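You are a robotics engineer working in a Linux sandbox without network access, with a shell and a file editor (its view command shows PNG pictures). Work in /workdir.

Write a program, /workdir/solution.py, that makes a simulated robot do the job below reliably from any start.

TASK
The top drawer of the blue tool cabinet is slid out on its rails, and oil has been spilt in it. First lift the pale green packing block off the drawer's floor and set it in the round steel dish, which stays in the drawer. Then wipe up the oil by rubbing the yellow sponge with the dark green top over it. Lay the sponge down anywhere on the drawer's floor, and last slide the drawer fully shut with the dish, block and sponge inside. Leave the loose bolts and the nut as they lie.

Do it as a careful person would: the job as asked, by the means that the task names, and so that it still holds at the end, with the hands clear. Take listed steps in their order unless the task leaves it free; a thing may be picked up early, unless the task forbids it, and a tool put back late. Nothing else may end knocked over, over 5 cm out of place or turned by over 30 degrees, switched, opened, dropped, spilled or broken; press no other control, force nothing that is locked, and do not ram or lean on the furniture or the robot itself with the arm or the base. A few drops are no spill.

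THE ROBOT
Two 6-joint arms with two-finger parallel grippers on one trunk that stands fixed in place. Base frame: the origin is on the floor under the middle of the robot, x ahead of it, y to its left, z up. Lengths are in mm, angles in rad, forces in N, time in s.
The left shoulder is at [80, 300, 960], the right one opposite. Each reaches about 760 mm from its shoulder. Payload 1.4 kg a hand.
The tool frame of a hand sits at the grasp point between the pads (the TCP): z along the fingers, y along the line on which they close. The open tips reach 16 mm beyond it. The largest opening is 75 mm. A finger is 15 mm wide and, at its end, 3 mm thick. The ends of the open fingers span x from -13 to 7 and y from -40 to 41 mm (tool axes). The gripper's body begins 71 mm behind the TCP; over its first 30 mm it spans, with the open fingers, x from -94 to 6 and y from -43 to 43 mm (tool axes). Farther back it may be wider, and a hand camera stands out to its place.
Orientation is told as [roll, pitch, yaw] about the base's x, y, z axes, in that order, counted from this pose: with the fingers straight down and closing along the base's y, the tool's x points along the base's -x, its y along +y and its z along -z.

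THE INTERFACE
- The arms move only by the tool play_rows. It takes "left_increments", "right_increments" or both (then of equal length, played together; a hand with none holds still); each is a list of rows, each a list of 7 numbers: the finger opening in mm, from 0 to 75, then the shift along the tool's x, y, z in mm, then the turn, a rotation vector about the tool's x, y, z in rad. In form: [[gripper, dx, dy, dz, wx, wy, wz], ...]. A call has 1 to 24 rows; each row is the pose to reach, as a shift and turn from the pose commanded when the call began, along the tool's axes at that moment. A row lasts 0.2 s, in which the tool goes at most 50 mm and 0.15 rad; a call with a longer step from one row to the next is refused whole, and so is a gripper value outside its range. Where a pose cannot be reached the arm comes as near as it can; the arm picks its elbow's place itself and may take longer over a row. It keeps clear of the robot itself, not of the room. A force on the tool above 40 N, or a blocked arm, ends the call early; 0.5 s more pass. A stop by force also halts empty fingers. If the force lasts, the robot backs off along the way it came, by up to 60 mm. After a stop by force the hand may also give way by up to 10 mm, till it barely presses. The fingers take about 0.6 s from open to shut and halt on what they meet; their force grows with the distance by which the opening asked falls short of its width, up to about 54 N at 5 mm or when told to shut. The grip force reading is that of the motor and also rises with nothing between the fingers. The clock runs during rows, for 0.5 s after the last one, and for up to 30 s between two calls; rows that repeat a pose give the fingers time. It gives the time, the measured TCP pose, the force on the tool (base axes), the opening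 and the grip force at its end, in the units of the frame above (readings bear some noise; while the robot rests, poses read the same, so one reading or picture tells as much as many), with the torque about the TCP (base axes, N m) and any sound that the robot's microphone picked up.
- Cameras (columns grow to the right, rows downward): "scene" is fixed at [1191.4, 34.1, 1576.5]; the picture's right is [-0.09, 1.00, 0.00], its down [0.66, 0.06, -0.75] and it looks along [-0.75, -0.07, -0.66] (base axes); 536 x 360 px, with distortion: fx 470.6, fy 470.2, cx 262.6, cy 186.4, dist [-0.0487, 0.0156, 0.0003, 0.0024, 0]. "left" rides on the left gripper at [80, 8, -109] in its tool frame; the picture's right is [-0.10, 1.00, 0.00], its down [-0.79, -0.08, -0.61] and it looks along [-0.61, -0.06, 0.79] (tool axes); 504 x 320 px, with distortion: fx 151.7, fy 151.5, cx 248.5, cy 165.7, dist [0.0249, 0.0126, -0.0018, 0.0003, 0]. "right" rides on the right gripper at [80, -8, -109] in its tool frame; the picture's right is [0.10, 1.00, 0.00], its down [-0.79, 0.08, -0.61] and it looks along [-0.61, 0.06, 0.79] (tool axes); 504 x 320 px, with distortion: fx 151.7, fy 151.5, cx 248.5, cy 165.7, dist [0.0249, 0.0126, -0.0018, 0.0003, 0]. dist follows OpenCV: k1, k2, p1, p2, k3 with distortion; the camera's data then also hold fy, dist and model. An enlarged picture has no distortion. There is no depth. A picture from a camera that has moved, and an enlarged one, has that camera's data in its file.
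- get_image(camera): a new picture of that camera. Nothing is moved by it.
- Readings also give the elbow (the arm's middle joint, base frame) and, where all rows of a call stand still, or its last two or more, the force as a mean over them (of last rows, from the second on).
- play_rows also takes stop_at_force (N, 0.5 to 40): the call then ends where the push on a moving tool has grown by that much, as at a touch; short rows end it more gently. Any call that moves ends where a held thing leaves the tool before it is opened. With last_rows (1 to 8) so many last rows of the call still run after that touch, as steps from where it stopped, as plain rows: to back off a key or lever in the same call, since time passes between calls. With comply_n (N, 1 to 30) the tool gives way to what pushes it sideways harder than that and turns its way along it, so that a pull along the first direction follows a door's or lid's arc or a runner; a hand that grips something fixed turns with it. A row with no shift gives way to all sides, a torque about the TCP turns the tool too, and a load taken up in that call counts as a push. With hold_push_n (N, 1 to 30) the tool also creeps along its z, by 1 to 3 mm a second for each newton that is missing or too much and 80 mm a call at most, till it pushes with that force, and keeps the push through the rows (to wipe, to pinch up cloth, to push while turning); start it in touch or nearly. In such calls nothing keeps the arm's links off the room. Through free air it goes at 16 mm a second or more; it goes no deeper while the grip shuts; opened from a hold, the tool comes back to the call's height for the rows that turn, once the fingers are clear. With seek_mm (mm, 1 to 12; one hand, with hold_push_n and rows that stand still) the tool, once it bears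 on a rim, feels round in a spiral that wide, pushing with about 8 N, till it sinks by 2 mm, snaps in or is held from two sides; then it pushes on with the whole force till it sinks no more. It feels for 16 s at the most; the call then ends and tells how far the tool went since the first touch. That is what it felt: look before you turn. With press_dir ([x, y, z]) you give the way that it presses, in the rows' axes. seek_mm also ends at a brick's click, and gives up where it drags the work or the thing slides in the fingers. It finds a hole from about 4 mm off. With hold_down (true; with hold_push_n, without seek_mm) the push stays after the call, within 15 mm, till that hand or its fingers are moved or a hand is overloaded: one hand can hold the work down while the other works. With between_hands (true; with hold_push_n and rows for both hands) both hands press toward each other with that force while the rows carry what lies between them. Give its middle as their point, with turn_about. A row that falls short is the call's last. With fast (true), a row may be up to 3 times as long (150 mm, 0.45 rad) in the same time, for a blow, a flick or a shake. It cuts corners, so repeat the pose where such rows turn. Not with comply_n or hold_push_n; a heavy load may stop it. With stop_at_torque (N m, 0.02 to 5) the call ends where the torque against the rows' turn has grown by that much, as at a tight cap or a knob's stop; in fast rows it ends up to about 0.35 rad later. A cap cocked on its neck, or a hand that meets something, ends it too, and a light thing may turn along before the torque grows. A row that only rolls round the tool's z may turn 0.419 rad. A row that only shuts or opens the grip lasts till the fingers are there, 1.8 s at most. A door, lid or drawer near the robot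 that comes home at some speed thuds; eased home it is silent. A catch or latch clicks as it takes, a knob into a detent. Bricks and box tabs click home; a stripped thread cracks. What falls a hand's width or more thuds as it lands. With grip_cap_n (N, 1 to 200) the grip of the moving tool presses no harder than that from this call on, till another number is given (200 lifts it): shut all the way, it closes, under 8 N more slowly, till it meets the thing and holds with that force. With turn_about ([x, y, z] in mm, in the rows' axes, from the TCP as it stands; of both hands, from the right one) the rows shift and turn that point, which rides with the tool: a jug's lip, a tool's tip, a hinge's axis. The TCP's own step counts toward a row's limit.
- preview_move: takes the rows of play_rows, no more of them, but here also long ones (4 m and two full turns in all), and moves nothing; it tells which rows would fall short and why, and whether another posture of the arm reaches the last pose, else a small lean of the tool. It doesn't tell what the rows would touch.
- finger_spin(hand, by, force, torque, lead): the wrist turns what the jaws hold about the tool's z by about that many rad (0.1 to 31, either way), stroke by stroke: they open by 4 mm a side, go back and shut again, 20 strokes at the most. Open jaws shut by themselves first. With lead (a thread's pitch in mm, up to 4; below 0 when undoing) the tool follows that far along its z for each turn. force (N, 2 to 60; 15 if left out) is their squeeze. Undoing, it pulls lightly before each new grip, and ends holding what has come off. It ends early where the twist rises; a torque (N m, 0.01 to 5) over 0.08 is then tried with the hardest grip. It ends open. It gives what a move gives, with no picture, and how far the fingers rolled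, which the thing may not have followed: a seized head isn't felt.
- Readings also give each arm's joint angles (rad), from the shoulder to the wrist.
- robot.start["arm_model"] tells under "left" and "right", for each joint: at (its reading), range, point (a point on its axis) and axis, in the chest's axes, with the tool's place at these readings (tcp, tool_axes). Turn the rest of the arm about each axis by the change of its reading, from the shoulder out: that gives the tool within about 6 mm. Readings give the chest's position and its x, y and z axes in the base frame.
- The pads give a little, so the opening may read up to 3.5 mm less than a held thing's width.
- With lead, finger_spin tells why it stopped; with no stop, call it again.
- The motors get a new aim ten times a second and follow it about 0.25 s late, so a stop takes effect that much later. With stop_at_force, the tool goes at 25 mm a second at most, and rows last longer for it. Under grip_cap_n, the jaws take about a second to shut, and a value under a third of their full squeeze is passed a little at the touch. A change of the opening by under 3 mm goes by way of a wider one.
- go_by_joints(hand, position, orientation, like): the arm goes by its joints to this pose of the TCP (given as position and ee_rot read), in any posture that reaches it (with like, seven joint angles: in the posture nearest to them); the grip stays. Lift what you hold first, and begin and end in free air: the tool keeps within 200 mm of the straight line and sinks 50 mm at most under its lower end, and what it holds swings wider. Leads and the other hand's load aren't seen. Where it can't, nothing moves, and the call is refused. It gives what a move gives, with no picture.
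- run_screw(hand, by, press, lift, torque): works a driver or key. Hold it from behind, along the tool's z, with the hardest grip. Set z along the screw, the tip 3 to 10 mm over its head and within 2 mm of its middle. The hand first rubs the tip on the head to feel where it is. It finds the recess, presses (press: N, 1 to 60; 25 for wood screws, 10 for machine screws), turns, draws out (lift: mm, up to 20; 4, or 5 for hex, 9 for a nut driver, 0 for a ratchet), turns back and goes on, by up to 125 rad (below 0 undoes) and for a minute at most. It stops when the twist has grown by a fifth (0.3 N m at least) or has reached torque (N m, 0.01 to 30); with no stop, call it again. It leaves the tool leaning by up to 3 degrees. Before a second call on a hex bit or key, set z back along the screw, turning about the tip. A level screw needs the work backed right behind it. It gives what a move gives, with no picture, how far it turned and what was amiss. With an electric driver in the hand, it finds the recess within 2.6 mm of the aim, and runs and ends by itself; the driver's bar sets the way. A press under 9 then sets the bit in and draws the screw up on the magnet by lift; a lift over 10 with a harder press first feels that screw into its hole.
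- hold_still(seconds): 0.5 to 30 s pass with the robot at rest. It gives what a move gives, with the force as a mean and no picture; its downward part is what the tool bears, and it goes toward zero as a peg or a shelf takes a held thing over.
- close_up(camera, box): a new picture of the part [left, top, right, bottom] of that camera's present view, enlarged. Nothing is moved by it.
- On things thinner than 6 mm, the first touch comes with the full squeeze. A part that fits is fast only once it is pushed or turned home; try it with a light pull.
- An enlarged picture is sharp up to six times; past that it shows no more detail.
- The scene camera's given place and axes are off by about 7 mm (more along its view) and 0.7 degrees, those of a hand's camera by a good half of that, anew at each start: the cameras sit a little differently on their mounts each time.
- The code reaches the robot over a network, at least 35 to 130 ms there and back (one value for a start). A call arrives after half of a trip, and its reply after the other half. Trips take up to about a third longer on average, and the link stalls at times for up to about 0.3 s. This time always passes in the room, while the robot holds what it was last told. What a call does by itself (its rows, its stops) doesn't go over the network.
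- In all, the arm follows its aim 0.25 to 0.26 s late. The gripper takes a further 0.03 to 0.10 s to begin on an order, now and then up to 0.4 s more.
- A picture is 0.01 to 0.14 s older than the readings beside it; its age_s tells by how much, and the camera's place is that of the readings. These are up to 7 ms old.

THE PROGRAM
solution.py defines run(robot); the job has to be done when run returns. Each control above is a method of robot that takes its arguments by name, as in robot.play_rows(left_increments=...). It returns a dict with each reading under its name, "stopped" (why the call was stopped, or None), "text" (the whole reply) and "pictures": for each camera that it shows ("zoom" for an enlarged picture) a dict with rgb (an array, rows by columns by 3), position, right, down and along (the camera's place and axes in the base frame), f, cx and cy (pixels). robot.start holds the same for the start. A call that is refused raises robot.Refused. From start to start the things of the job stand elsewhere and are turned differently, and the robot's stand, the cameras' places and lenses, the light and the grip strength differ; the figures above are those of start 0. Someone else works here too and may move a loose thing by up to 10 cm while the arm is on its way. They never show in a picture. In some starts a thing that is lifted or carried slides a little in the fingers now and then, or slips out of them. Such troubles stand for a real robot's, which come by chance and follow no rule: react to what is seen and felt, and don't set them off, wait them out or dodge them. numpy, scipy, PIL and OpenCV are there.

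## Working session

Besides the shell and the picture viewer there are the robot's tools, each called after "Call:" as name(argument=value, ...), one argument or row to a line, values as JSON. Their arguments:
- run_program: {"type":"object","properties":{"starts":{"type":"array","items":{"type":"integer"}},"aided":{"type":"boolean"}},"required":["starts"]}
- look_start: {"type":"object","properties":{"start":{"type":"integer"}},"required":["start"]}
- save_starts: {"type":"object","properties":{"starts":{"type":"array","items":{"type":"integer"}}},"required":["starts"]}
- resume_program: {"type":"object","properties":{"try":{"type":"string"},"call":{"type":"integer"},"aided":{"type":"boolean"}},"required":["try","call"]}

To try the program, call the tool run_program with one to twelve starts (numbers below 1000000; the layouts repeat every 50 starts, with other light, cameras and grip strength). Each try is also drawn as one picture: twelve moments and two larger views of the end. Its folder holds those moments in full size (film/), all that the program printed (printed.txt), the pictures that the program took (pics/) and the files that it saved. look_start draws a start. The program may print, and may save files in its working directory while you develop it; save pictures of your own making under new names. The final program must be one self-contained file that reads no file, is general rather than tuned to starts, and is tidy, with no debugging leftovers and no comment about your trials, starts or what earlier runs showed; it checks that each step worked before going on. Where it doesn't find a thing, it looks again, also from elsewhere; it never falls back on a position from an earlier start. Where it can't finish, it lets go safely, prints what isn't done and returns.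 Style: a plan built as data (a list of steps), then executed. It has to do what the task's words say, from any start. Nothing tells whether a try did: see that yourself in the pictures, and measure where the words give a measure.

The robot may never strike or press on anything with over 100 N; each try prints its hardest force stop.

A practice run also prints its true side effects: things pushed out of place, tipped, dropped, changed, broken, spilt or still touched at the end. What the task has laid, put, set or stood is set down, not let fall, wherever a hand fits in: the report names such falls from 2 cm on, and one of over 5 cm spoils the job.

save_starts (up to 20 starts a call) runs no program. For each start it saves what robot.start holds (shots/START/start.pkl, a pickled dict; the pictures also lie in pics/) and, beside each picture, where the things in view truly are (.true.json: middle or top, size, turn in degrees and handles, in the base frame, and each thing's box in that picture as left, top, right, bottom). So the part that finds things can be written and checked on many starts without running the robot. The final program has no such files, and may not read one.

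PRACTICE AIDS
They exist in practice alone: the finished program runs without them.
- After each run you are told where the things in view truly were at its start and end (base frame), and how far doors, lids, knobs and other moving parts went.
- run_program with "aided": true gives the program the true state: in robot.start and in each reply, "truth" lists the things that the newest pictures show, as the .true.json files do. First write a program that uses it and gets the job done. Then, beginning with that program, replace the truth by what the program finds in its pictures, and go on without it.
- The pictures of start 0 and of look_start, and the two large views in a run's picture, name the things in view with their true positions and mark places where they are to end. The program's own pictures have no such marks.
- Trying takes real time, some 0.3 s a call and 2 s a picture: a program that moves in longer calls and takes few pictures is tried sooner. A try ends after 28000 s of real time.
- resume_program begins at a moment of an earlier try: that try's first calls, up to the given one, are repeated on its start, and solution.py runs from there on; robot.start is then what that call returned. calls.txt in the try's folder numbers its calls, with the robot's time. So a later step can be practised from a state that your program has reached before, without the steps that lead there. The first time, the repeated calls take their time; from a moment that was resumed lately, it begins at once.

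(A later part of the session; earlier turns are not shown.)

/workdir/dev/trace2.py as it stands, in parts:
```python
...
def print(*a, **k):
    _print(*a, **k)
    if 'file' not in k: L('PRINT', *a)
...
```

```bash
cd /workdir; cmp solution.py /tmp/final1.py && echo same; wc -l solution.py; python -c "import ast;ast.parse(open('solution.py').read())"; grep -n "open(\|imwrite\|pickle\|truth" solution.py | head
```

```text
same
1740 solution.py
1418:    def reopen(self):
1477:                self.reopen()
1589:            self.reopen()
```

Call:
run_program(
  starts=[665335,22220,846874,826185,536883,989422,431424,133058,161520,706233,850779,338319],
  aided=false,
)

```text
start 665335: the program ran to its end; ended at 584 s after 304 calls; force stops 0; side effects: none; picture: runs/052_start665335/film.png
truly, at the start (base frame, mm): packing block middle [568.0, -13.0, 803.0], turned 159.0 degrees; steel parts dish middle [677.0, 66.0, 816.0], turned 121.0 degrees; sponge middle [437.0, -154.0, 811.0]; top tool cabinet drawer inside top [634.0, -153.0, 795.0], turned -135.0 degrees; top tool cabinet drawer middle [562.0, -82.0, 838.0], slid to 375.0 (shut 0.0, open 375.0); bolt middle [525.0, -348.0, 803.0], turned -106.0 degrees; nut middle [643.0, -232.0, 799.0], turned -115.0 degrees; bolt middle [751.0, -143.0, 803.0], turned -131.0 degrees; plastic cup middle [806.0, -382.0, 1010.0], turned -135.0 degrees; second tool cabinet drawer middle [828.0, -347.0, 687.0], slid to 0.0 (shut 0.0, open 375.0)
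truly, at the end (base frame, mm): top tool cabinet drawer middle [828.0, -347.0, 838.0], slid to 0.0 (shut 0.0, open 375.0)
truly, parts that move: top tool cabinet drawer slides from 0 (shut) to 375 (open) mm: 375 at the start, -0 to 375 on the way, 0 at the end; second tool cabinet drawer slides from 0 (shut) to 375 (open) mm: 0 at the start, 0 to 0 on the way, 0 at the end; third tool cabinet drawer slides from 0 (shut) to 375 (open) mm: 0 at the start, 0 to 0 on the way, 0 at the end
The job is done.

start 22220: the program ran to its end; ended at 519 s after 256 calls; force stops 0; side effects: none; picture: runs/052_start22220/film.png
truly, at the start (base frame, mm): packing block middle [430.0, 7.0, 803.0], turned 54.0 degrees; steel parts dish middle [403.0, 177.0, 816.0], turned -138.0 degrees; sponge middle [673.0, -147.0, 811.0]; top tool cabinet drawer inside top [577.0, 68.0, 795.0], turned -45.0 degrees; top tool cabinet drawer middle [506.0, -3.0, 838.0], slid to 375.0 (shut 0.0, open 375.0); bolt middle [568.0, 185.0, 803.0], turned -41.0 degrees; nut middle [656.0, 78.0, 799.0], turned -25.0 degrees; index card middle [658.0, 375.0, 961.0], turned -45.0 degrees; second tool cabinet drawer middle [771.0, 262.0, 687.0], slid to 0.0 (shut 0.0, open 375.0); plastic cup middle [806.0, 240.0, 1010.0], turned -45.0 degrees
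truly, at the end (base frame, mm): sponge middle [835.0, 359.0, 811.0]; top tool cabinet drawer middle [771.0, 262.0, 838.0], slid to 0.0 (shut 0.0, open 375.0); index card middle [658.0, 375.0, 961.0], turned -45.0 degrees
truly, parts that move: top tool cabinet drawer slides from 0 (shut) to 375 (open) mm: 375 at the start, -0 to 375 on the way, 0 at the end; second tool cabinet drawer slides from 0 (shut) to 375 (open) mm: 0 at the start, 0 to 0 on the way, 0 at the end
The job is done.

start 846874: the program ran to its end; ended at 766 s after 397 calls; force stops 0; side effects: none; picture: runs/052_start846874/film.png
truly, at the start (base frame, mm): packing block middle [425.0, -71.0, 803.0], turned 125.0 degrees; steel parts dish middle [377.0, 108.0, 816.0], turned 158.0 degrees; sponge middle [613.0, -158.0, 811.0]; top tool cabinet drawer inside top [577.0, -3.0, 795.0], turned -45.0 degrees; top tool cabinet drawer middle [506.0, -74.0, 838.0], slid to 375.0 (shut 0.0, open 375.0); index card middle [658.0, 304.0, 961.0], turned -45.0 degrees; rubber stamp middle [707.0, 467.0, 997.0], turned -45.0 degrees
truly, at the end (base frame, mm): packing block middle [641.0, 374.0, 817.0], turned 132.0 degrees; steel parts dish middle [642.0, 373.0, 816.0], turned 158.0 degrees; sponge middle [869.0, 106.0, 811.0]; top tool cabinet drawer middle [771.0, 191.0, 838.0], slid to -0.0 (shut 0.0, open 375.0); index card middle [658.0, 304.0, 961.0], turned -45.0 degrees
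truly, parts that move: top tool cabinet drawer slides from 0 (shut) to 375 (open) mm: 375 at the start, -0 to 375 on the way, -0 at the end; third tool cabinet drawer slides from 0 (shut) to 375 (open) mm: 0 at the start, 0 to 0 on the way, 0 at the end
Trying to set the packing block in the dish: the right arm stopped: stopped in row 2 (right hand): the held thing left the tool; the commanded pose is now the measured one
The job is done.

start 826185: the program ran to its end; ended at 1026 s after 511 calls; force stops 0; side effects: none; picture: runs/052_start826185/film.png
truly, at the start (base frame, mm): packing block middle [568.0, -13.0, 803.0], turned 159.0 degrees; steel parts dish middle [677.0, 66.0, 816.0], turned 121.0 degrees; sponge middle [437.0, -154.0, 811.0]; top tool cabinet drawer inside top [634.0, -153.0, 795.0], turned -135.0 degrees; top tool cabinet drawer middle [562.0, -82.0, 838.0], slid to 375.0 (shut 0.0, open 375.0); bolt middle [525.0, -348.0, 803.0], turned -106.0 degrees; nut middle [643.0, -232.0, 799.0], turned -115.0 degrees; bolt middle [751.0, -143.0, 803.0], turned -131.0 degrees; plastic cup middle [806.0, -382.0, 1010.0], turned -135.0 degrees
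truly, at the end (base frame, mm): top tool cabinet drawer middle [828.0, -347.0, 838.0], slid to -0.0 (shut 0.0, open 375.0)
truly, parts that move: top tool cabinet drawer slides from 0 (shut) to 375 (open) mm: 375 at the start, -0 to 375 on the way, -0 at the end
Trying to set the packing block in the dish: the block no longer lies as it did
Trying to set the packing block in the dish: the right arm stopped: stopped in row 1 (right hand): the held thing left the tool; the commanded pose is now the measured one
The job is done.

start 536883: the program ran to its end; ended at 694 s after 357 calls; force stops 0; side effects: none; picture: runs/052_start536883/film.png
truly, at the start (base frame, mm): packing block middle [429.0, -52.0, 803.0], turned -45.0 degrees; steel parts dish middle [339.0, 71.0, 816.0], turned 169.0 degrees; sponge middle [608.0, -201.0, 811.0]; top tool cabinet drawer inside top [577.0, -3.0, 795.0], turned -45.0 degrees; top tool cabinet drawer middle [506.0, -74.0, 838.0], slid to 375.0 (shut 0.0, open 375.0); bolt middle [568.0, 115.0, 803.0], turned -41.0 degrees; index card middle [658.0, 304.0, 961.0], turned -45.0 degrees; rubber stamp middle [707.0, 467.0, 997.0], turned -45.0 degrees
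truly, at the end (base frame, mm): sponge middle [759.0, 317.0, 811.0]; top tool cabinet drawer middle [770.0, 191.0, 838.0], slid to 1.0 (shut 0.0, open 375.0); index card middle [658.0, 304.0, 961.0], turned -45.0 degrees; rubber stamp middle [707.0, 467.0, 997.0], turned -45.0 degrees
truly, parts that move: top tool cabinet drawer slides from 0 (shut) to 375 (open) mm: 375 at the start, 0 to 375 on the way, 1 at the end; second tool cabinet drawer slides from 0 (shut) to 375 (open) mm: 0 at the start, 0 to 0 on the way, 0 at the end
Trying to set the packing block in the dish: the left arm stopped: stopped in row 2 (left hand): the held thing left the tool; the commanded pose is now the measured one
The job is done.

start 989422: the program ran to its end; ended at 837 s after 453 calls; force stops 0; side effects: none; picture: runs/052_start989422/film.png
truly, at the start (base frame, mm): packing block middle [421.0, -61.0, 803.0], turned 128.0 degrees; steel parts dish middle [341.0, 72.0, 816.0], turned 42.0 degrees; sponge middle [636.0, -179.0, 811.0]; top tool cabinet drawer inside top [577.0, -3.0, 795.0], turned -45.0 degrees; top tool cabinet drawer middle [506.0, -74.0, 838.0], slid to 375.0 (shut 0.0, open 375.0); index card middle [658.0, 304.0, 961.0], turned -45.0 degrees; rubber stamp middle [707.0, 467.0, 997.0], turned -45.0 degrees
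truly, at the end (base frame, mm): steel parts dish middle [606.0, 338.0, 816.0], turned 42.0 degrees; sponge middle [756.0, 307.0, 811.0]; top tool cabinet drawer middle [771.0, 191.0, 838.0], slid to -0.0 (shut 0.0, open 375.0); index card middle [658.0, 304.0, 961.0], turned -45.0 degrees; rubber stamp middle [707.0, 467.0, 997.0], turned -45.0 degrees
truly, parts that move: top tool cabinet drawer slides from 0 (shut) to 375 (open) mm: 375 at the start, -0 to 375 on the way, -0 at the end; second tool cabinet drawer slides from 0 (shut) to 375 (open) mm: 0 at the start, 0 to 0 on the way, 0 at the end; third tool cabinet drawer slides from 0 (shut) to 375 (open) mm: 0 at the start, 0 to 0 on the way, 0 at the end
Trying to set the packing block in the dish: the right arm stopped: stopped in row 2 (right hand): the held thing left the tool; the commanded pose is now the measured one
Trying to set the packing block in the dish: the left arm stopped: stopped in row 7 (left hand): the held thing left the tool; the commanded pose is now the measured one
The job is done.

start 431424: the program ran to its end; ended at 556 s after 288 calls; force stops 0; side effects: none; picture: runs/052_start431424/film.png
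truly, at the start (base frame, mm): packing block middle [425.0, -71.0, 803.0], turned 125.0 degrees; steel parts dish middle [377.0, 108.0, 816.0], turned 158.0 degrees; sponge middle [613.0, -158.0, 811.0]; top tool cabinet drawer inside top [577.0, -3.0, 795.0], turned -45.0 degrees; top tool cabinet drawer middle [506.0, -74.0, 838.0], slid to 375.0 (shut 0.0, open 375.0); index card middle [658.0, 304.0, 961.0], turned -45.0 degrees; rubber stamp middle [707.0, 467.0, 997.0], turned -45.0 degrees
truly, at the end (base frame, mm): packing block middle [640.0, 377.0, 817.0], turned 131.0 degrees; steel parts dish middle [642.0, 373.0, 816.0], turned 158.0 degrees; top tool cabinet drawer middle [771.0, 191.0, 838.0], slid to -0.0 (shut 0.0, open 375.0); index card middle [658.0, 304.0, 961.0], turned -45.0 degrees; rubber stamp middle [707.0, 467.0, 997.0], turned -45.0 degrees
truly, parts that move: top tool cabinet drawer slides from 0 (shut) to 375 (open) mm: 375 at the start, -0 to 375 on the way, -0 at the end; third tool cabinet drawer slides from 0 (shut) to 375 (open) mm: 0 at the start, 0 to 0 on the way, 0 at the end
The job is done.

start 133058: the program ran to its end; ended at 625 s after 314 calls; force stops 0; side effects: none; picture: runs/052_start133058/film.png
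truly, at the start (base frame, mm): packing block middle [423.0, 1.0, 803.0], turned -179.0 degrees; steel parts dish middle [340.0, 128.0, 816.0], turned -144.0 degrees; sponge middle [641.0, -182.0, 811.0]; top tool cabinet drawer inside top [577.0, 68.0, 795.0], turned -45.0 degrees; top tool cabinet drawer middle [506.0, -3.0, 838.0], slid to 375.0 (shut 0.0, open 375.0); bolt middle [568.0, 185.0, 803.0], turned -41.0 degrees; nut middle [656.0, 78.0, 799.0], turned -25.0 degrees; index card middle [658.0, 375.0, 961.0], turned -45.0 degrees; second tool cabinet drawer middle [771.0, 262.0, 687.0], slid to 0.0 (shut 0.0, open 375.0); plastic cup middle [806.0, 240.0, 1010.0], turned -45.0 degrees
truly, at the end (base frame, mm): steel parts dish middle [605.0, 392.0, 816.0], turned -144.0 degrees; sponge middle [826.0, 362.0, 811.0]; top tool cabinet drawer middle [770.0, 261.0, 838.0], slid to 1.1 (shut 0.0, open 375.0); index card middle [658.0, 375.0, 961.0], turned -45.0 degrees
truly, parts that move: top tool cabinet drawer slides from 0 (shut) to 375 (open) mm: 375 at the start, 0 to 375 on the way, 1.1 at the end; second tool cabinet drawer slides from 0 (shut) to 375 (open) mm: 0 at the start, 0 to 0 on the way, 0 at the end
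The job is done.

start 161520: the program ran to its end; ended at 611 s after 314 calls; force stops 0; side effects: none; picture: runs/052_start161520/film.png
truly, at the start (base frame, mm): packing block middle [430.0, 7.0, 803.0], turned 54.0 degrees; steel parts dish middle [403.0, 177.0, 816.0], turned -138.0 degrees; sponge middle [673.0, -147.0, 811.0]; top tool cabinet drawer inside top [577.0, 68.0, 795.0], turned -45.0 degrees; top tool cabinet drawer middle [506.0, -3.0, 838.0], slid to 375.0 (shut 0.0, open 375.0); bolt middle [568.0, 185.0, 803.0], turned -41.0 degrees; nut middle [656.0, 78.0, 799.0], turned -25.0 degrees; index card middle [658.0, 375.0, 961.0], turned -45.0 degrees; second tool cabinet drawer middle [771.0, 262.0, 687.0], slid to 0.0 (shut 0.0, open 375.0); plastic cup middle [806.0, 240.0, 1010.0], turned -45.0 degrees
truly, at the end (base frame, mm): sponge middle [896.0, 401.0, 811.0]; top tool cabinet drawer middle [771.0, 262.0, 838.0], slid to 0.0 (shut 0.0, open 375.0); index card middle [658.0, 375.0, 961.0], turned -45.0 degrees
truly, parts that move: top tool cabinet drawer slides from 0 (shut) to 375 (open) mm: 375 at the start, -0 to 375 on the way, 0 at the end; second tool cabinet drawer slides from 0 (shut) to 375 (open) mm: 0 at the start, 0 to 0 on the way, 0 at the end; third tool cabinet drawer slides from 0 (shut) to 375 (open) mm: 0 at the start, 0 to 0 on the way, 0 at the end
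Trying to set the packing block in the dish: the block is slipping
The job is done.

start 706233: the program ran to its end; ended at 636 s after 324 calls; force stops 0; side effects: none; picture: runs/052_start706233/film.png
truly, at the start (base frame, mm): packing block middle [429.0, -52.0, 803.0], turned -45.0 degrees; steel parts dish middle [339.0, 71.0, 816.0], turned 169.0 degrees; sponge middle [608.0, -201.0, 811.0]; top tool cabinet drawer inside top [577.0, -3.0, 795.0], turned -45.0 degrees; top tool cabinet drawer middle [506.0, -74.0, 838.0], slid to 375.0 (shut 0.0, open 375.0); index card middle [658.0, 304.0, 961.0], turned -45.0 degrees; rubber stamp middle [707.0, 467.0, 997.0], turned -45.0 degrees
truly, at the end (base frame, mm): packing block middle [601.0, 338.0, 817.0], turned -46.0 degrees; steel parts dish middle [604.0, 337.0, 816.0], turned 169.0 degrees; sponge middle [754.0, 338.0, 811.0]; top tool cabinet drawer middle [771.0, 191.0, 838.0], slid to -0.0 (shut 0.0, open 375.0); index card middle [658.0, 304.0, 961.0], turned -45.0 degrees
truly, parts that move: top tool cabinet drawer slides from 0 (shut) to 375 (open) mm: 375 at the start, -0 to 375 on the way, -0 at the end
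The job is done.

start 850779: the program ran to its end; ended at 798 s after 387 calls; force stops 2, the hardest at 40 N; side effects: none; picture: runs/052_start850779/film.png
truly, at the start (base frame, mm): packing block middle [453.0, 152.0, 803.0], turned 73.0 degrees; steel parts dish middle [506.0, 299.0, 816.0], turned 15.0 degrees; sponge middle [510.0, -176.0, 811.0]; top tool cabinet drawer inside top [606.0, 90.0, 795.0], turned -90.0 degrees; top tool cabinet drawer middle [505.0, 90.0, 838.0], slid to 375.0 (shut 0.0, open 375.0); bolt middle [682.0, 180.0, 803.0], turned -86.0 degrees; nut middle [669.0, 41.0, 799.0], turned -70.0 degrees; bolt middle [667.0, -125.0, 803.0], turned -61.0 degrees; index card middle [880.0, 250.0, 961.0], turned -90.0 degrees
truly, at the end (base frame, mm): packing block middle [886.0, 304.0, 817.0], turned 75.0 degrees; steel parts dish middle [881.0, 299.0, 816.0], turned 15.0 degrees; sponge middle [954.0, 165.0, 811.0]; top tool cabinet drawer middle [880.0, 90.0, 838.0], slid to 0.0 (shut 0.0, open 375.0)
truly, parts that move: top tool cabinet drawer slides from 0 (shut) to 375 (open) mm: 375 at the start, -0 to 375 on the way, 0 at the end
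Trying to set the packing block in the dish: the block no longer lies as it did
Trying to wipe up the oil and lay the sponge down: the fingers have no good hold on the sponge
Trying to slide the drawer shut: the left arm stopped: stopped in row 4 (left hand): the force on the tool passed its limit at 40 N (the readings are from after the stop); the commanded pose is now the measured one
Trying to slide the drawer shut: the right arm stopped: stopped in row 3 (right hand): the force on the tool passed its limit at 40 N (the readings are from after the stop); the commanded pose is now the measured one
The job is done.

start 338319: the program ran to its end; ended at 617 s after 325 calls; force stops 0; side effects: none; picture: runs/052_start338319/film.png
truly, at the start (base frame, mm): packing block middle [435.0, 37.0, 803.0], turned 66.0 degrees; steel parts dish middle [333.0, 142.0, 816.0], turned 38.0 degrees; sponge middle [647.0, -168.0, 811.0]; top tool cabinet drawer inside top [577.0, 68.0, 795.0], turned -45.0 degrees; top tool cabinet drawer middle [506.0, -3.0, 838.0], slid to 375.0 (shut 0.0, open 375.0); bolt middle [568.0, 185.0, 803.0], turned -41.0 degrees; nut middle [656.0, 78.0, 799.0], turned -25.0 degrees; index card middle [658.0, 375.0, 961.0], turned -45.0 degrees; second tool cabinet drawer middle [771.0, 262.0, 687.0], slid to 0.0 (shut 0.0, open 375.0); plastic cup middle [806.0, 240.0, 1010.0], turned -45.0 degrees
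truly, at the end (base frame, mm): steel parts dish middle [598.0, 406.0, 816.0], turned 38.0 degrees; sponge middle [764.0, 377.0, 827.0]; top tool cabinet drawer middle [770.0, 261.0, 838.0], slid to 1.3 (shut 0.0, open 375.0); index card middle [658.0, 375.0, 961.0], turned -45.0 degrees
truly, parts that move: top tool cabinet drawer slides from 0 (shut) to 375 (open) mm: 375 at the start, 0 to 375 on the way, 1.3 at the end; second tool cabinet drawer slides from 0 (shut) to 375 (open) mm: 0 at the start, 0 to 0 on the way, 0 at the end
Trying to set the packing block in the dish: the left arm stopped: stopped in row 1 (left hand): the held thing left the tool; the commanded pose is now the measured one
The job is done.
```

```bash
cd /workdir/runs; ls 052_start338319 052_start338319/film; ls 052_start338319/pics | tail -20; tail -40 052_start338319/calls.txt | cut -c1-170
```

```text
052_start338319:
calls.txt
film
film.png
pics
printed.txt
solution.py

052_start338319/film:
00_0s.png
01_28s.png
02_53s.png
03_90s.png
04_139s.png
05_181s.png
06_231s.png
07_330s.png
08_450s.png
09_562s.png
10_568s.png
11_617s.png
174_right.json
174_right.png
179_right.json
179_right.png
204_scene.json
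204_scene.png
209_left.json
209_left.png
213_left.json
213_left.png
219_left.json
219_left.png
334_scene.json
334_scene.png
335_scene.json
335_scene.png
336_scene.json
336_scene.png
363_scene.json
363_scene.png
286 545.0 s play_rows
287 547.1 s play_rows
288 548.1 s play_rows
289 549.0 s play_rows
290 550.2 s play_rows
291 551.4 s play_rows
292 553.5 s play_rows
293 554.7 s play_rows
294 555.8 s play_rows
295 557.2 s play_rows
296 561.8 s play_rows
297 561.8 s get_image
298 565.0 s get_image
299 568.1 s get_image
300 578.4 s play_rows
301 579.2 s play_rows
302 581.5 s play_rows
303 583.9 s play_rows
304 585.4 s play_rows
305 587.0 s play_rows
306 588.6 s play_rows
307 590.1 s play_rows
308 591.9 s play_rows
309 593.4 s play_rows
310 595.0 s play_rows
311 596.5 s play_rows
312 597.9 s play_rows
313 599.3 s play_rows
314 600.6 s play_rows
315 602.6 s play_rows
316 604.1 s play_rows
317 605.7 s play_rows
318 607.2 s play_rows
319 608.4 s play_rows
320 609.7 s play_rows
321 610.9 s play_rows
322 612.0 s play_rows
323 613.4 s play_rows
324 617.4 s play_rows
325 617.4 s get_image
```

View /workdir/runs/052_start338319/film.png

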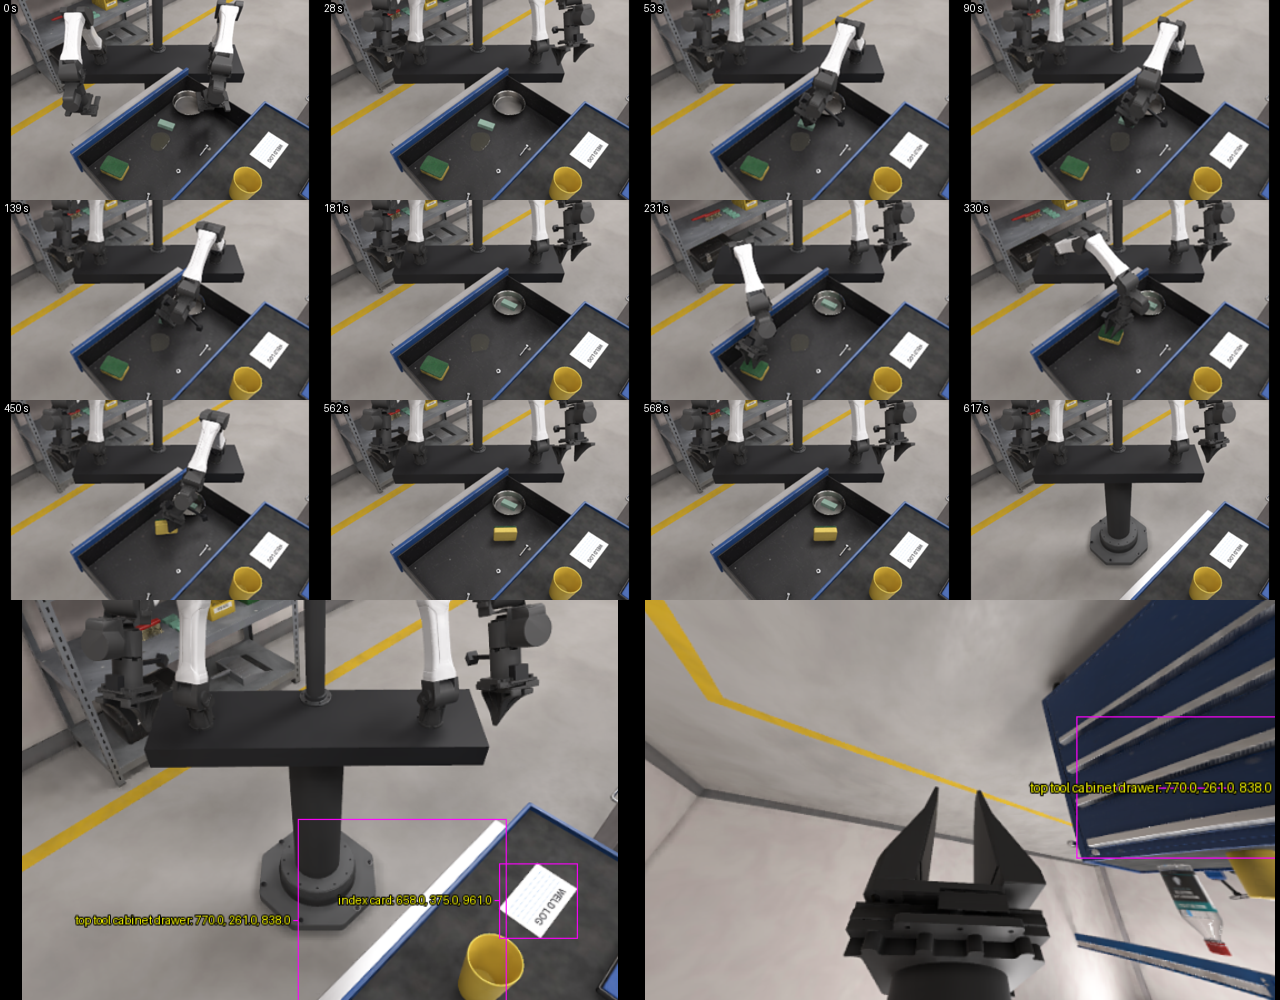

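```bash
cd /workdir/runs; cat > /tmp/sheet.py <<'E'
import glob,os,cv2,numpy as np,json
S=[665335,22220,846874,826185,536883,989422,431424,133058,161520,706233,850779,338319]
for s in S:
    fs=sorted(glob.glob(f'052_start{s}/pics/*_scene.png'),key=lambda f:int(os.path.basename(f).split('_')[0]))
    print(s,[int(os.path.basename(f).split('_')[0]) for f in fs], sorted(os.path.basename(f)[:-4] for f in glob.glob(f'052_start{s}/film/*.png')))
E
python /tmp/sheet.py
```

```text
665335 [0, 1, 21, 22, 23, 71, 106, 131, 162, 184, 185, 186, 187, 221, 314, 315, 316, 340] ['00_0s', '01_28s', '02_62s', '03_97s', '04_151s', '05_218s', '06_265s', '07_304s', '08_412s', '09_533s', '10_540s', '11_584s']
22220 [0, 1, 21, 22, 23, 73, 74, 75, 76, 115, 152, 265, 266, 267, 290] ['00_0s', '01_18s', '02_54s', '03_76s', '04_103s', '05_113s', '06_188s', '07_256s', '08_317s', '09_392s', '10_474s', '11_519s']
846874 [0, 1, 20, 21, 22, 60, 101, 135, 178, 179, 180, 181, 218, 249, 345, 412, 413, 414, 438] ['00_0s', '01_25s', '02_84s', '03_130s', '04_190s', '05_256s', '06_351s', '07_468s', '08_582s', '09_665s', '10_722s', '11_766s']
826185 [0, 1, 20, 21, 22, 34, 64, 92, 130, 179, 207, 243, 278, 305, 334, 353, 354, 355, 356, 387, 530, 531, 532, 553] ['00_0s', '01_32s', '02_106s', '03_161s', '04_263s', '05_397s', '06_546s', '07_631s', '08_706s', '09_826s', '10_977s', '11_1026s']
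536883 [0, 1, 20, 21, 22, 60, 100, 127, 145, 146, 168, 169, 170, 207, 239, 270, 367, 368, 369, 396] ['00_0s', '01_25s', '02_71s', '03_121s', '04_177s', '05_220s', '06_293s', '07_404s', '08_493s', '09_610s', '10_646s', '11_694s']
989422 [0, 1, 20, 21, 22, 63, 121, 169, 201, 257, 258, 259, 260, 307, 335, 375, 472, 473, 474, 498] ['00_0s', '01_30s', '02_84s', '03_140s', '04_216s', '05_330s', '06_400s', '07_505s', '08_602s', '09_716s', '10_789s', '11_837s']
431424 [0, 1, 20, 21, 22, 54, 102, 103, 104, 105, 142, 174, 296, 297, 298, 322] ['00_0s', '01_19s', '02_62s', '03_89s', '04_115s', '05_157s', '06_201s', '07_289s', '08_350s', '09_433s', '10_539s', '11_556s']
133058 [0, 1, 22, 23, 24, 62, 101, 102, 103, 104, 143, 177, 209, 318, 319, 320, 348] ['00_0s', '01_17s', '02_66s', '03_88s', '04_134s', '05_158s', '06_233s', '07_305s', '08_424s', '09_527s', '10_607s', '11_625s']
161520 [0, 1, 21, 22, 23, 65, 115, 116, 117, 118, 156, 190, 327, 328, 329, 352] ['00_0s', '01_27s', '02_52s', '03_91s', '04_137s', '05_171s', '06_229s', '07_321s', '08_441s', '09_562s', '10_568s', '11_611s']
706233 [0, 1, 20, 21, 22, 64, 108, 109, 110, 111, 148, 183, 214, 320, 321, 322, 346, 361] ['00_0s', '01_26s', '02_73s', '03_99s', '04_141s', '05_173s', '06_270s', '07_374s', '08_492s', '09_559s', '10_596s', '11_636s']
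850779 [0, 1, 21, 22, 23, 45, 93, 94, 95, 96, 146, 185, 217, 243, 272, 372, 373, 374, 396, 411, 425] ['00_0s', '01_28s', '02_76s', '03_137s', '04_170s', '05_239s', '06_348s', '07_480s', '08_606s', '09_702s', '10_746s', '11_798s']
338319 [0, 1, 22, 23, 24, 72, 124, 125, 126, 127, 169, 204, 334, 335, 336, 363] ['00_0s', '01_28s', '02_53s', '03_90s', '04_139s', '05_181s', '06_231s', '07_330s', '08_450s', '09_562s', '10_568s', '11_617s']
```

```bash
cd /workdir/runs; cat > /tmp/sheet.py <<'E'
import glob,os,cv2,numpy as np,json
S=[665335,22220,846874,826185,536883,989422,431424,133058,161520,706233,850779,338319]
def stack(s,idx):
    return np.mean([cv2.imread(f'052_start{s}/pics/{i:03d}_scene.png').astype(np.float32) for i in idx],0)
tiles=[]
for s in S:
    n=sorted(int(os.path.basename(f).split('_')[0]) for f in glob.glob(f'052_start{s}/pics/*_scene.png'))
    tri=[n[i:i+3] for i in range(len(n)-2) if n[i+2]-n[i]==2]
    a=stack(s,tri[0]); b=stack(s,tri[-1])
    row=[]
    for im,lab in((a,'before'),(b,'after')):
        c=im[110:350,110:470]
        c=255*(np.clip(c/200,0,1))**0.7
        c=cv2.resize(c.astype(np.uint8),None,fx=1.35,fy=1.35,interpolation=cv2.INTER_CUBIC)
        cv2.putText(c,f'{s} {lab}',(4,16),0,0.55,(0,0,255),2)
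        row.append(c)
    tiles.append(np.hstack(row))
for k in range(2):
    t=tiles[6*k:6*k+6]
    cv2.imwrite(f'/tmp/final_sheet{k}.png',np.vstack([np.hstack(t[i:i+2]) for i in (0,2,4)]))
E
python /tmp/sheet.py
```

```text
(no output)
```

View /tmp/final_sheet0.png

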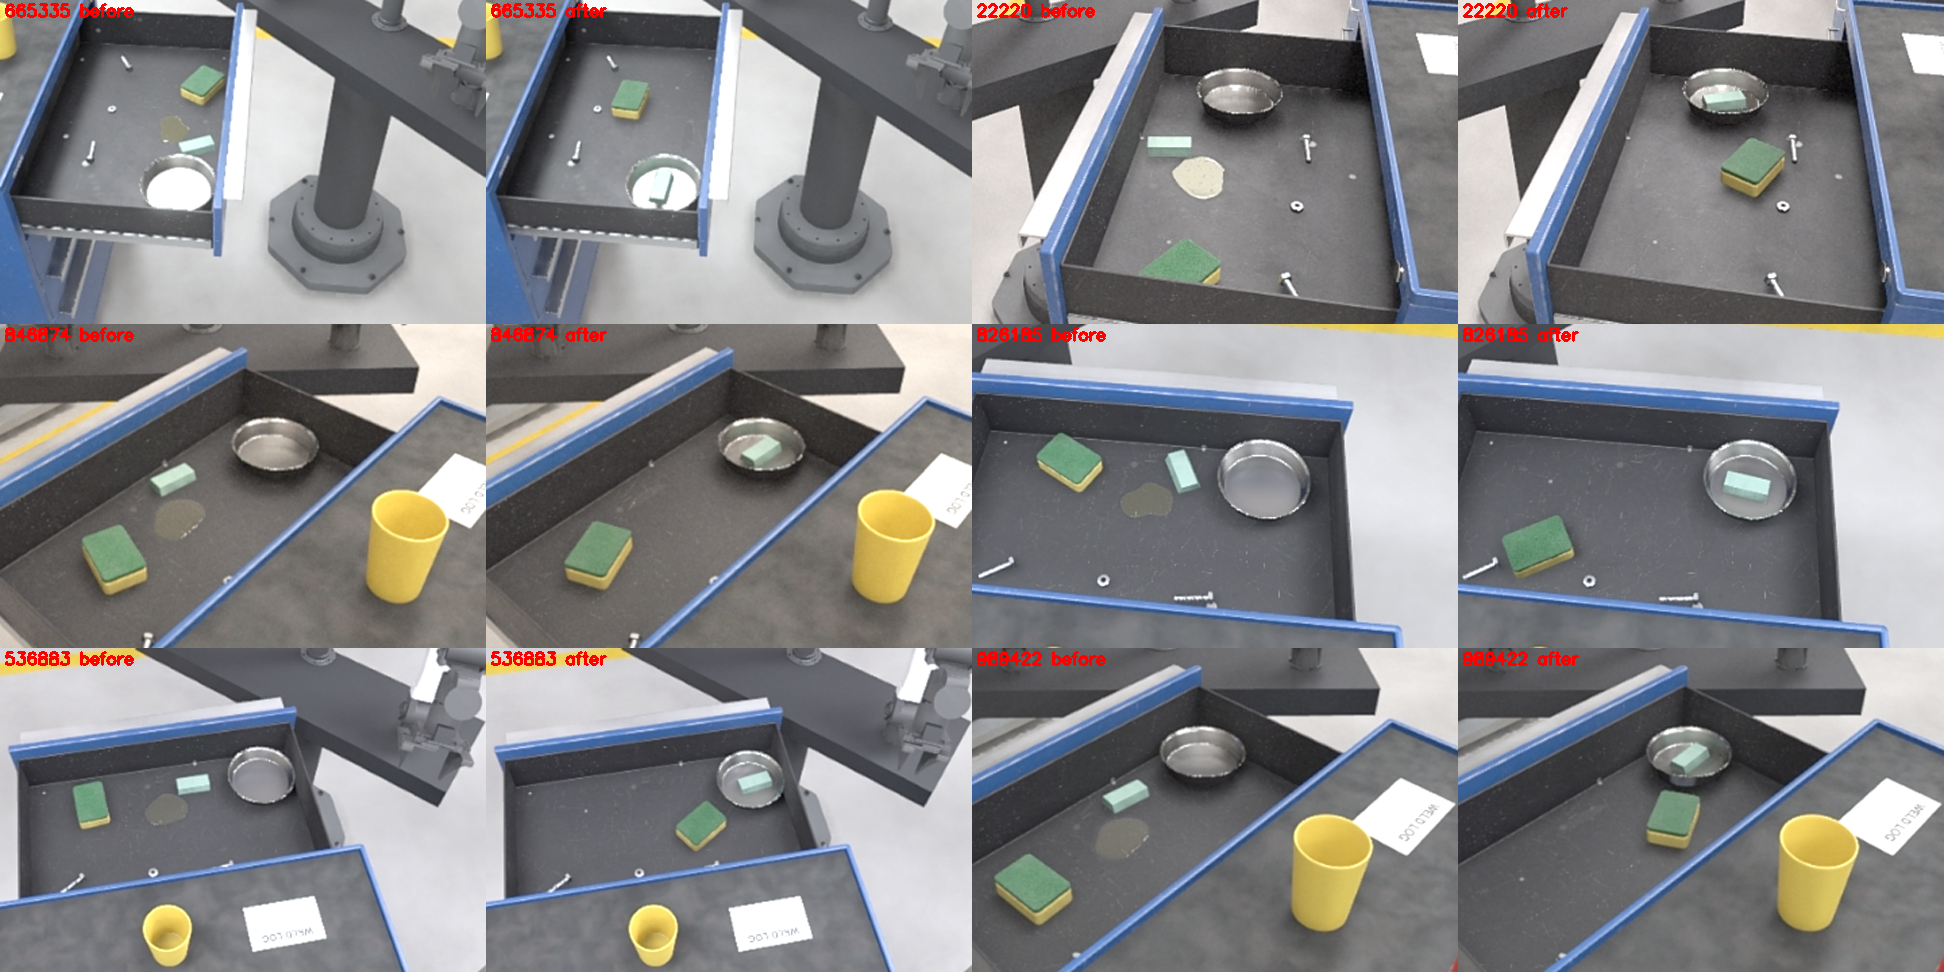

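View /tmp/final_sheet1.png

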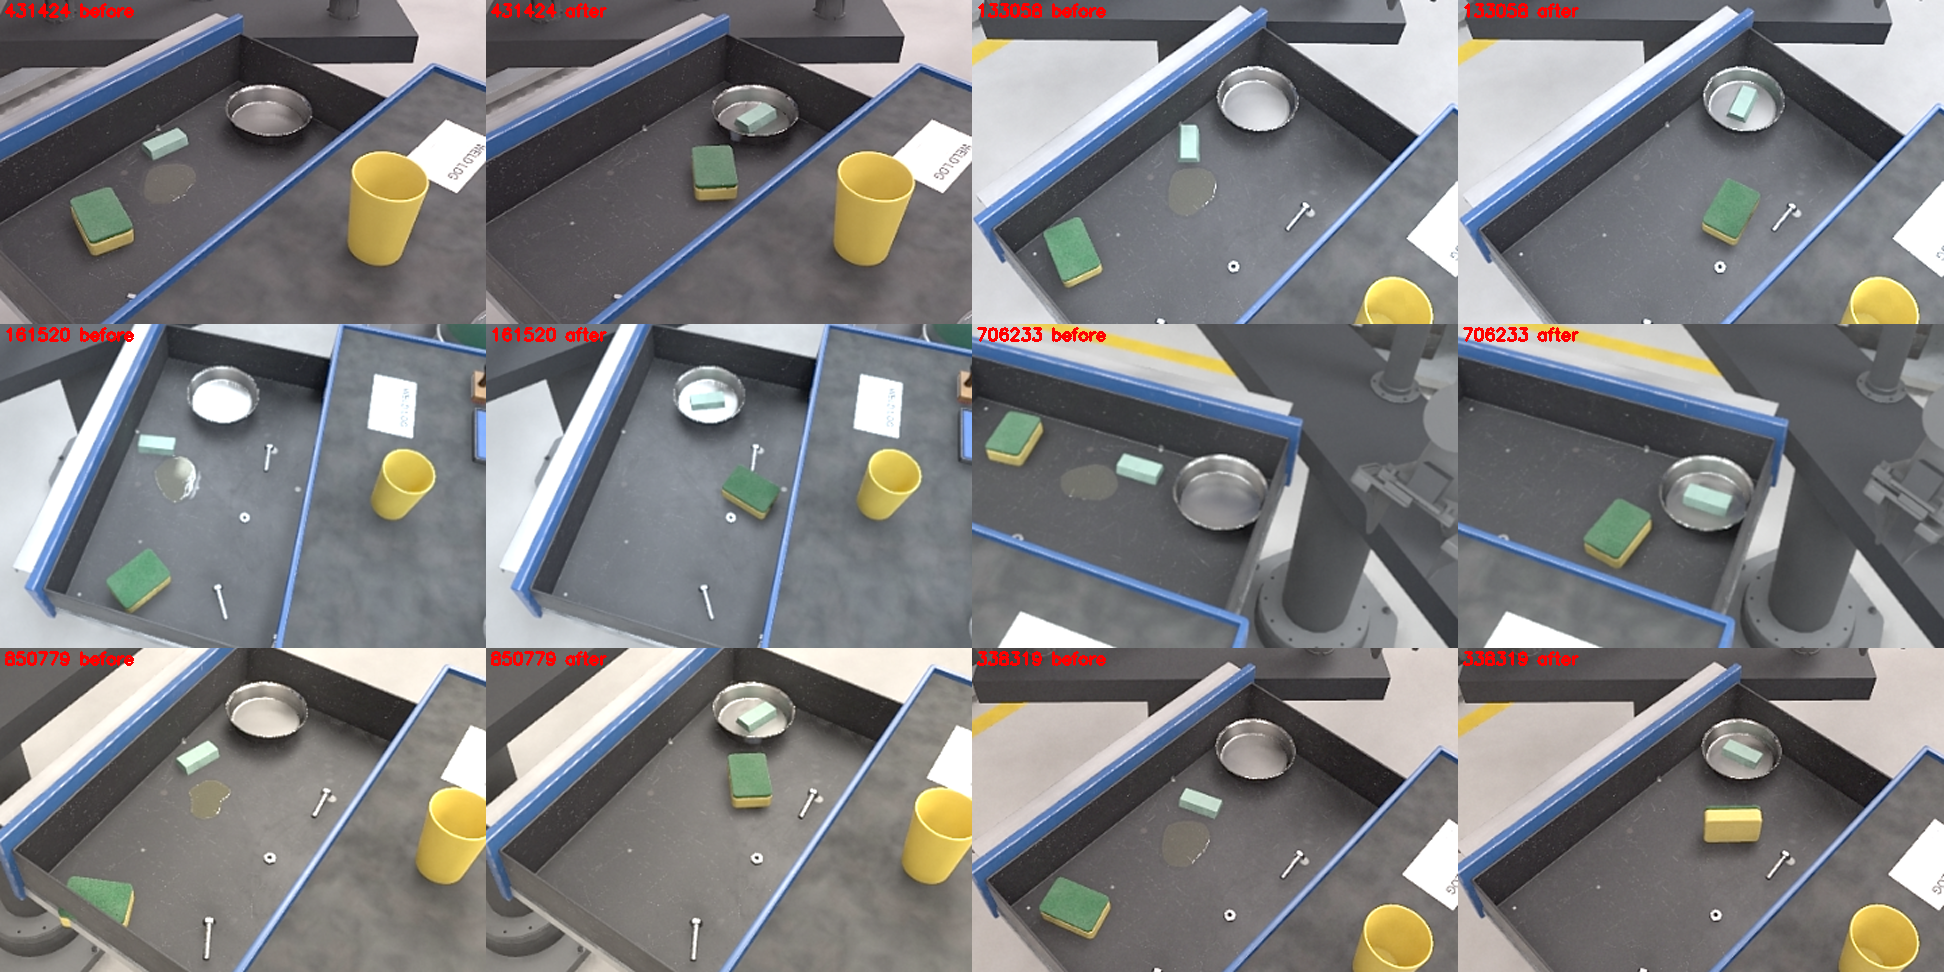

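```bash
cd /workdir; cmp solution.py runs/052_start338319/solution.py && echo "identical to the file that ran"; for d in runs/052_*; do echo "$d: left-tool $(grep -c 'left the tool' $d/printed.txt) slipping $(grep -c 'slipping' $d/printed.txt) done $(grep -c 'The job is done' $d/printed.txt)"; done
```

```text
identical to the file that ran
runs/052_start133058: left-tool 0 slipping 0 done 1
runs/052_start161520: left-tool 0 slipping 1 done 1
runs/052_start22220: left-tool 0 slipping 0 done 1
runs/052_start338319: left-tool 1 slipping 0 done 1
runs/052_start431424: left-tool 0 slipping 0 done 1
runs/052_start536883: left-tool 1 slipping 0 done 1
runs/052_start665335: left-tool 0 slipping 0 done 1
runs/052_start706233: left-tool 0 slipping 0 done 1
runs/052_start826185: left-tool 1 slipping 0 done 1
runs/052_start846874: left-tool 1 slipping 0 done 1
runs/052_start850779: left-tool 0 slipping 0 done 1
runs/052_start989422: left-tool 2 slipping 0 done 1
```

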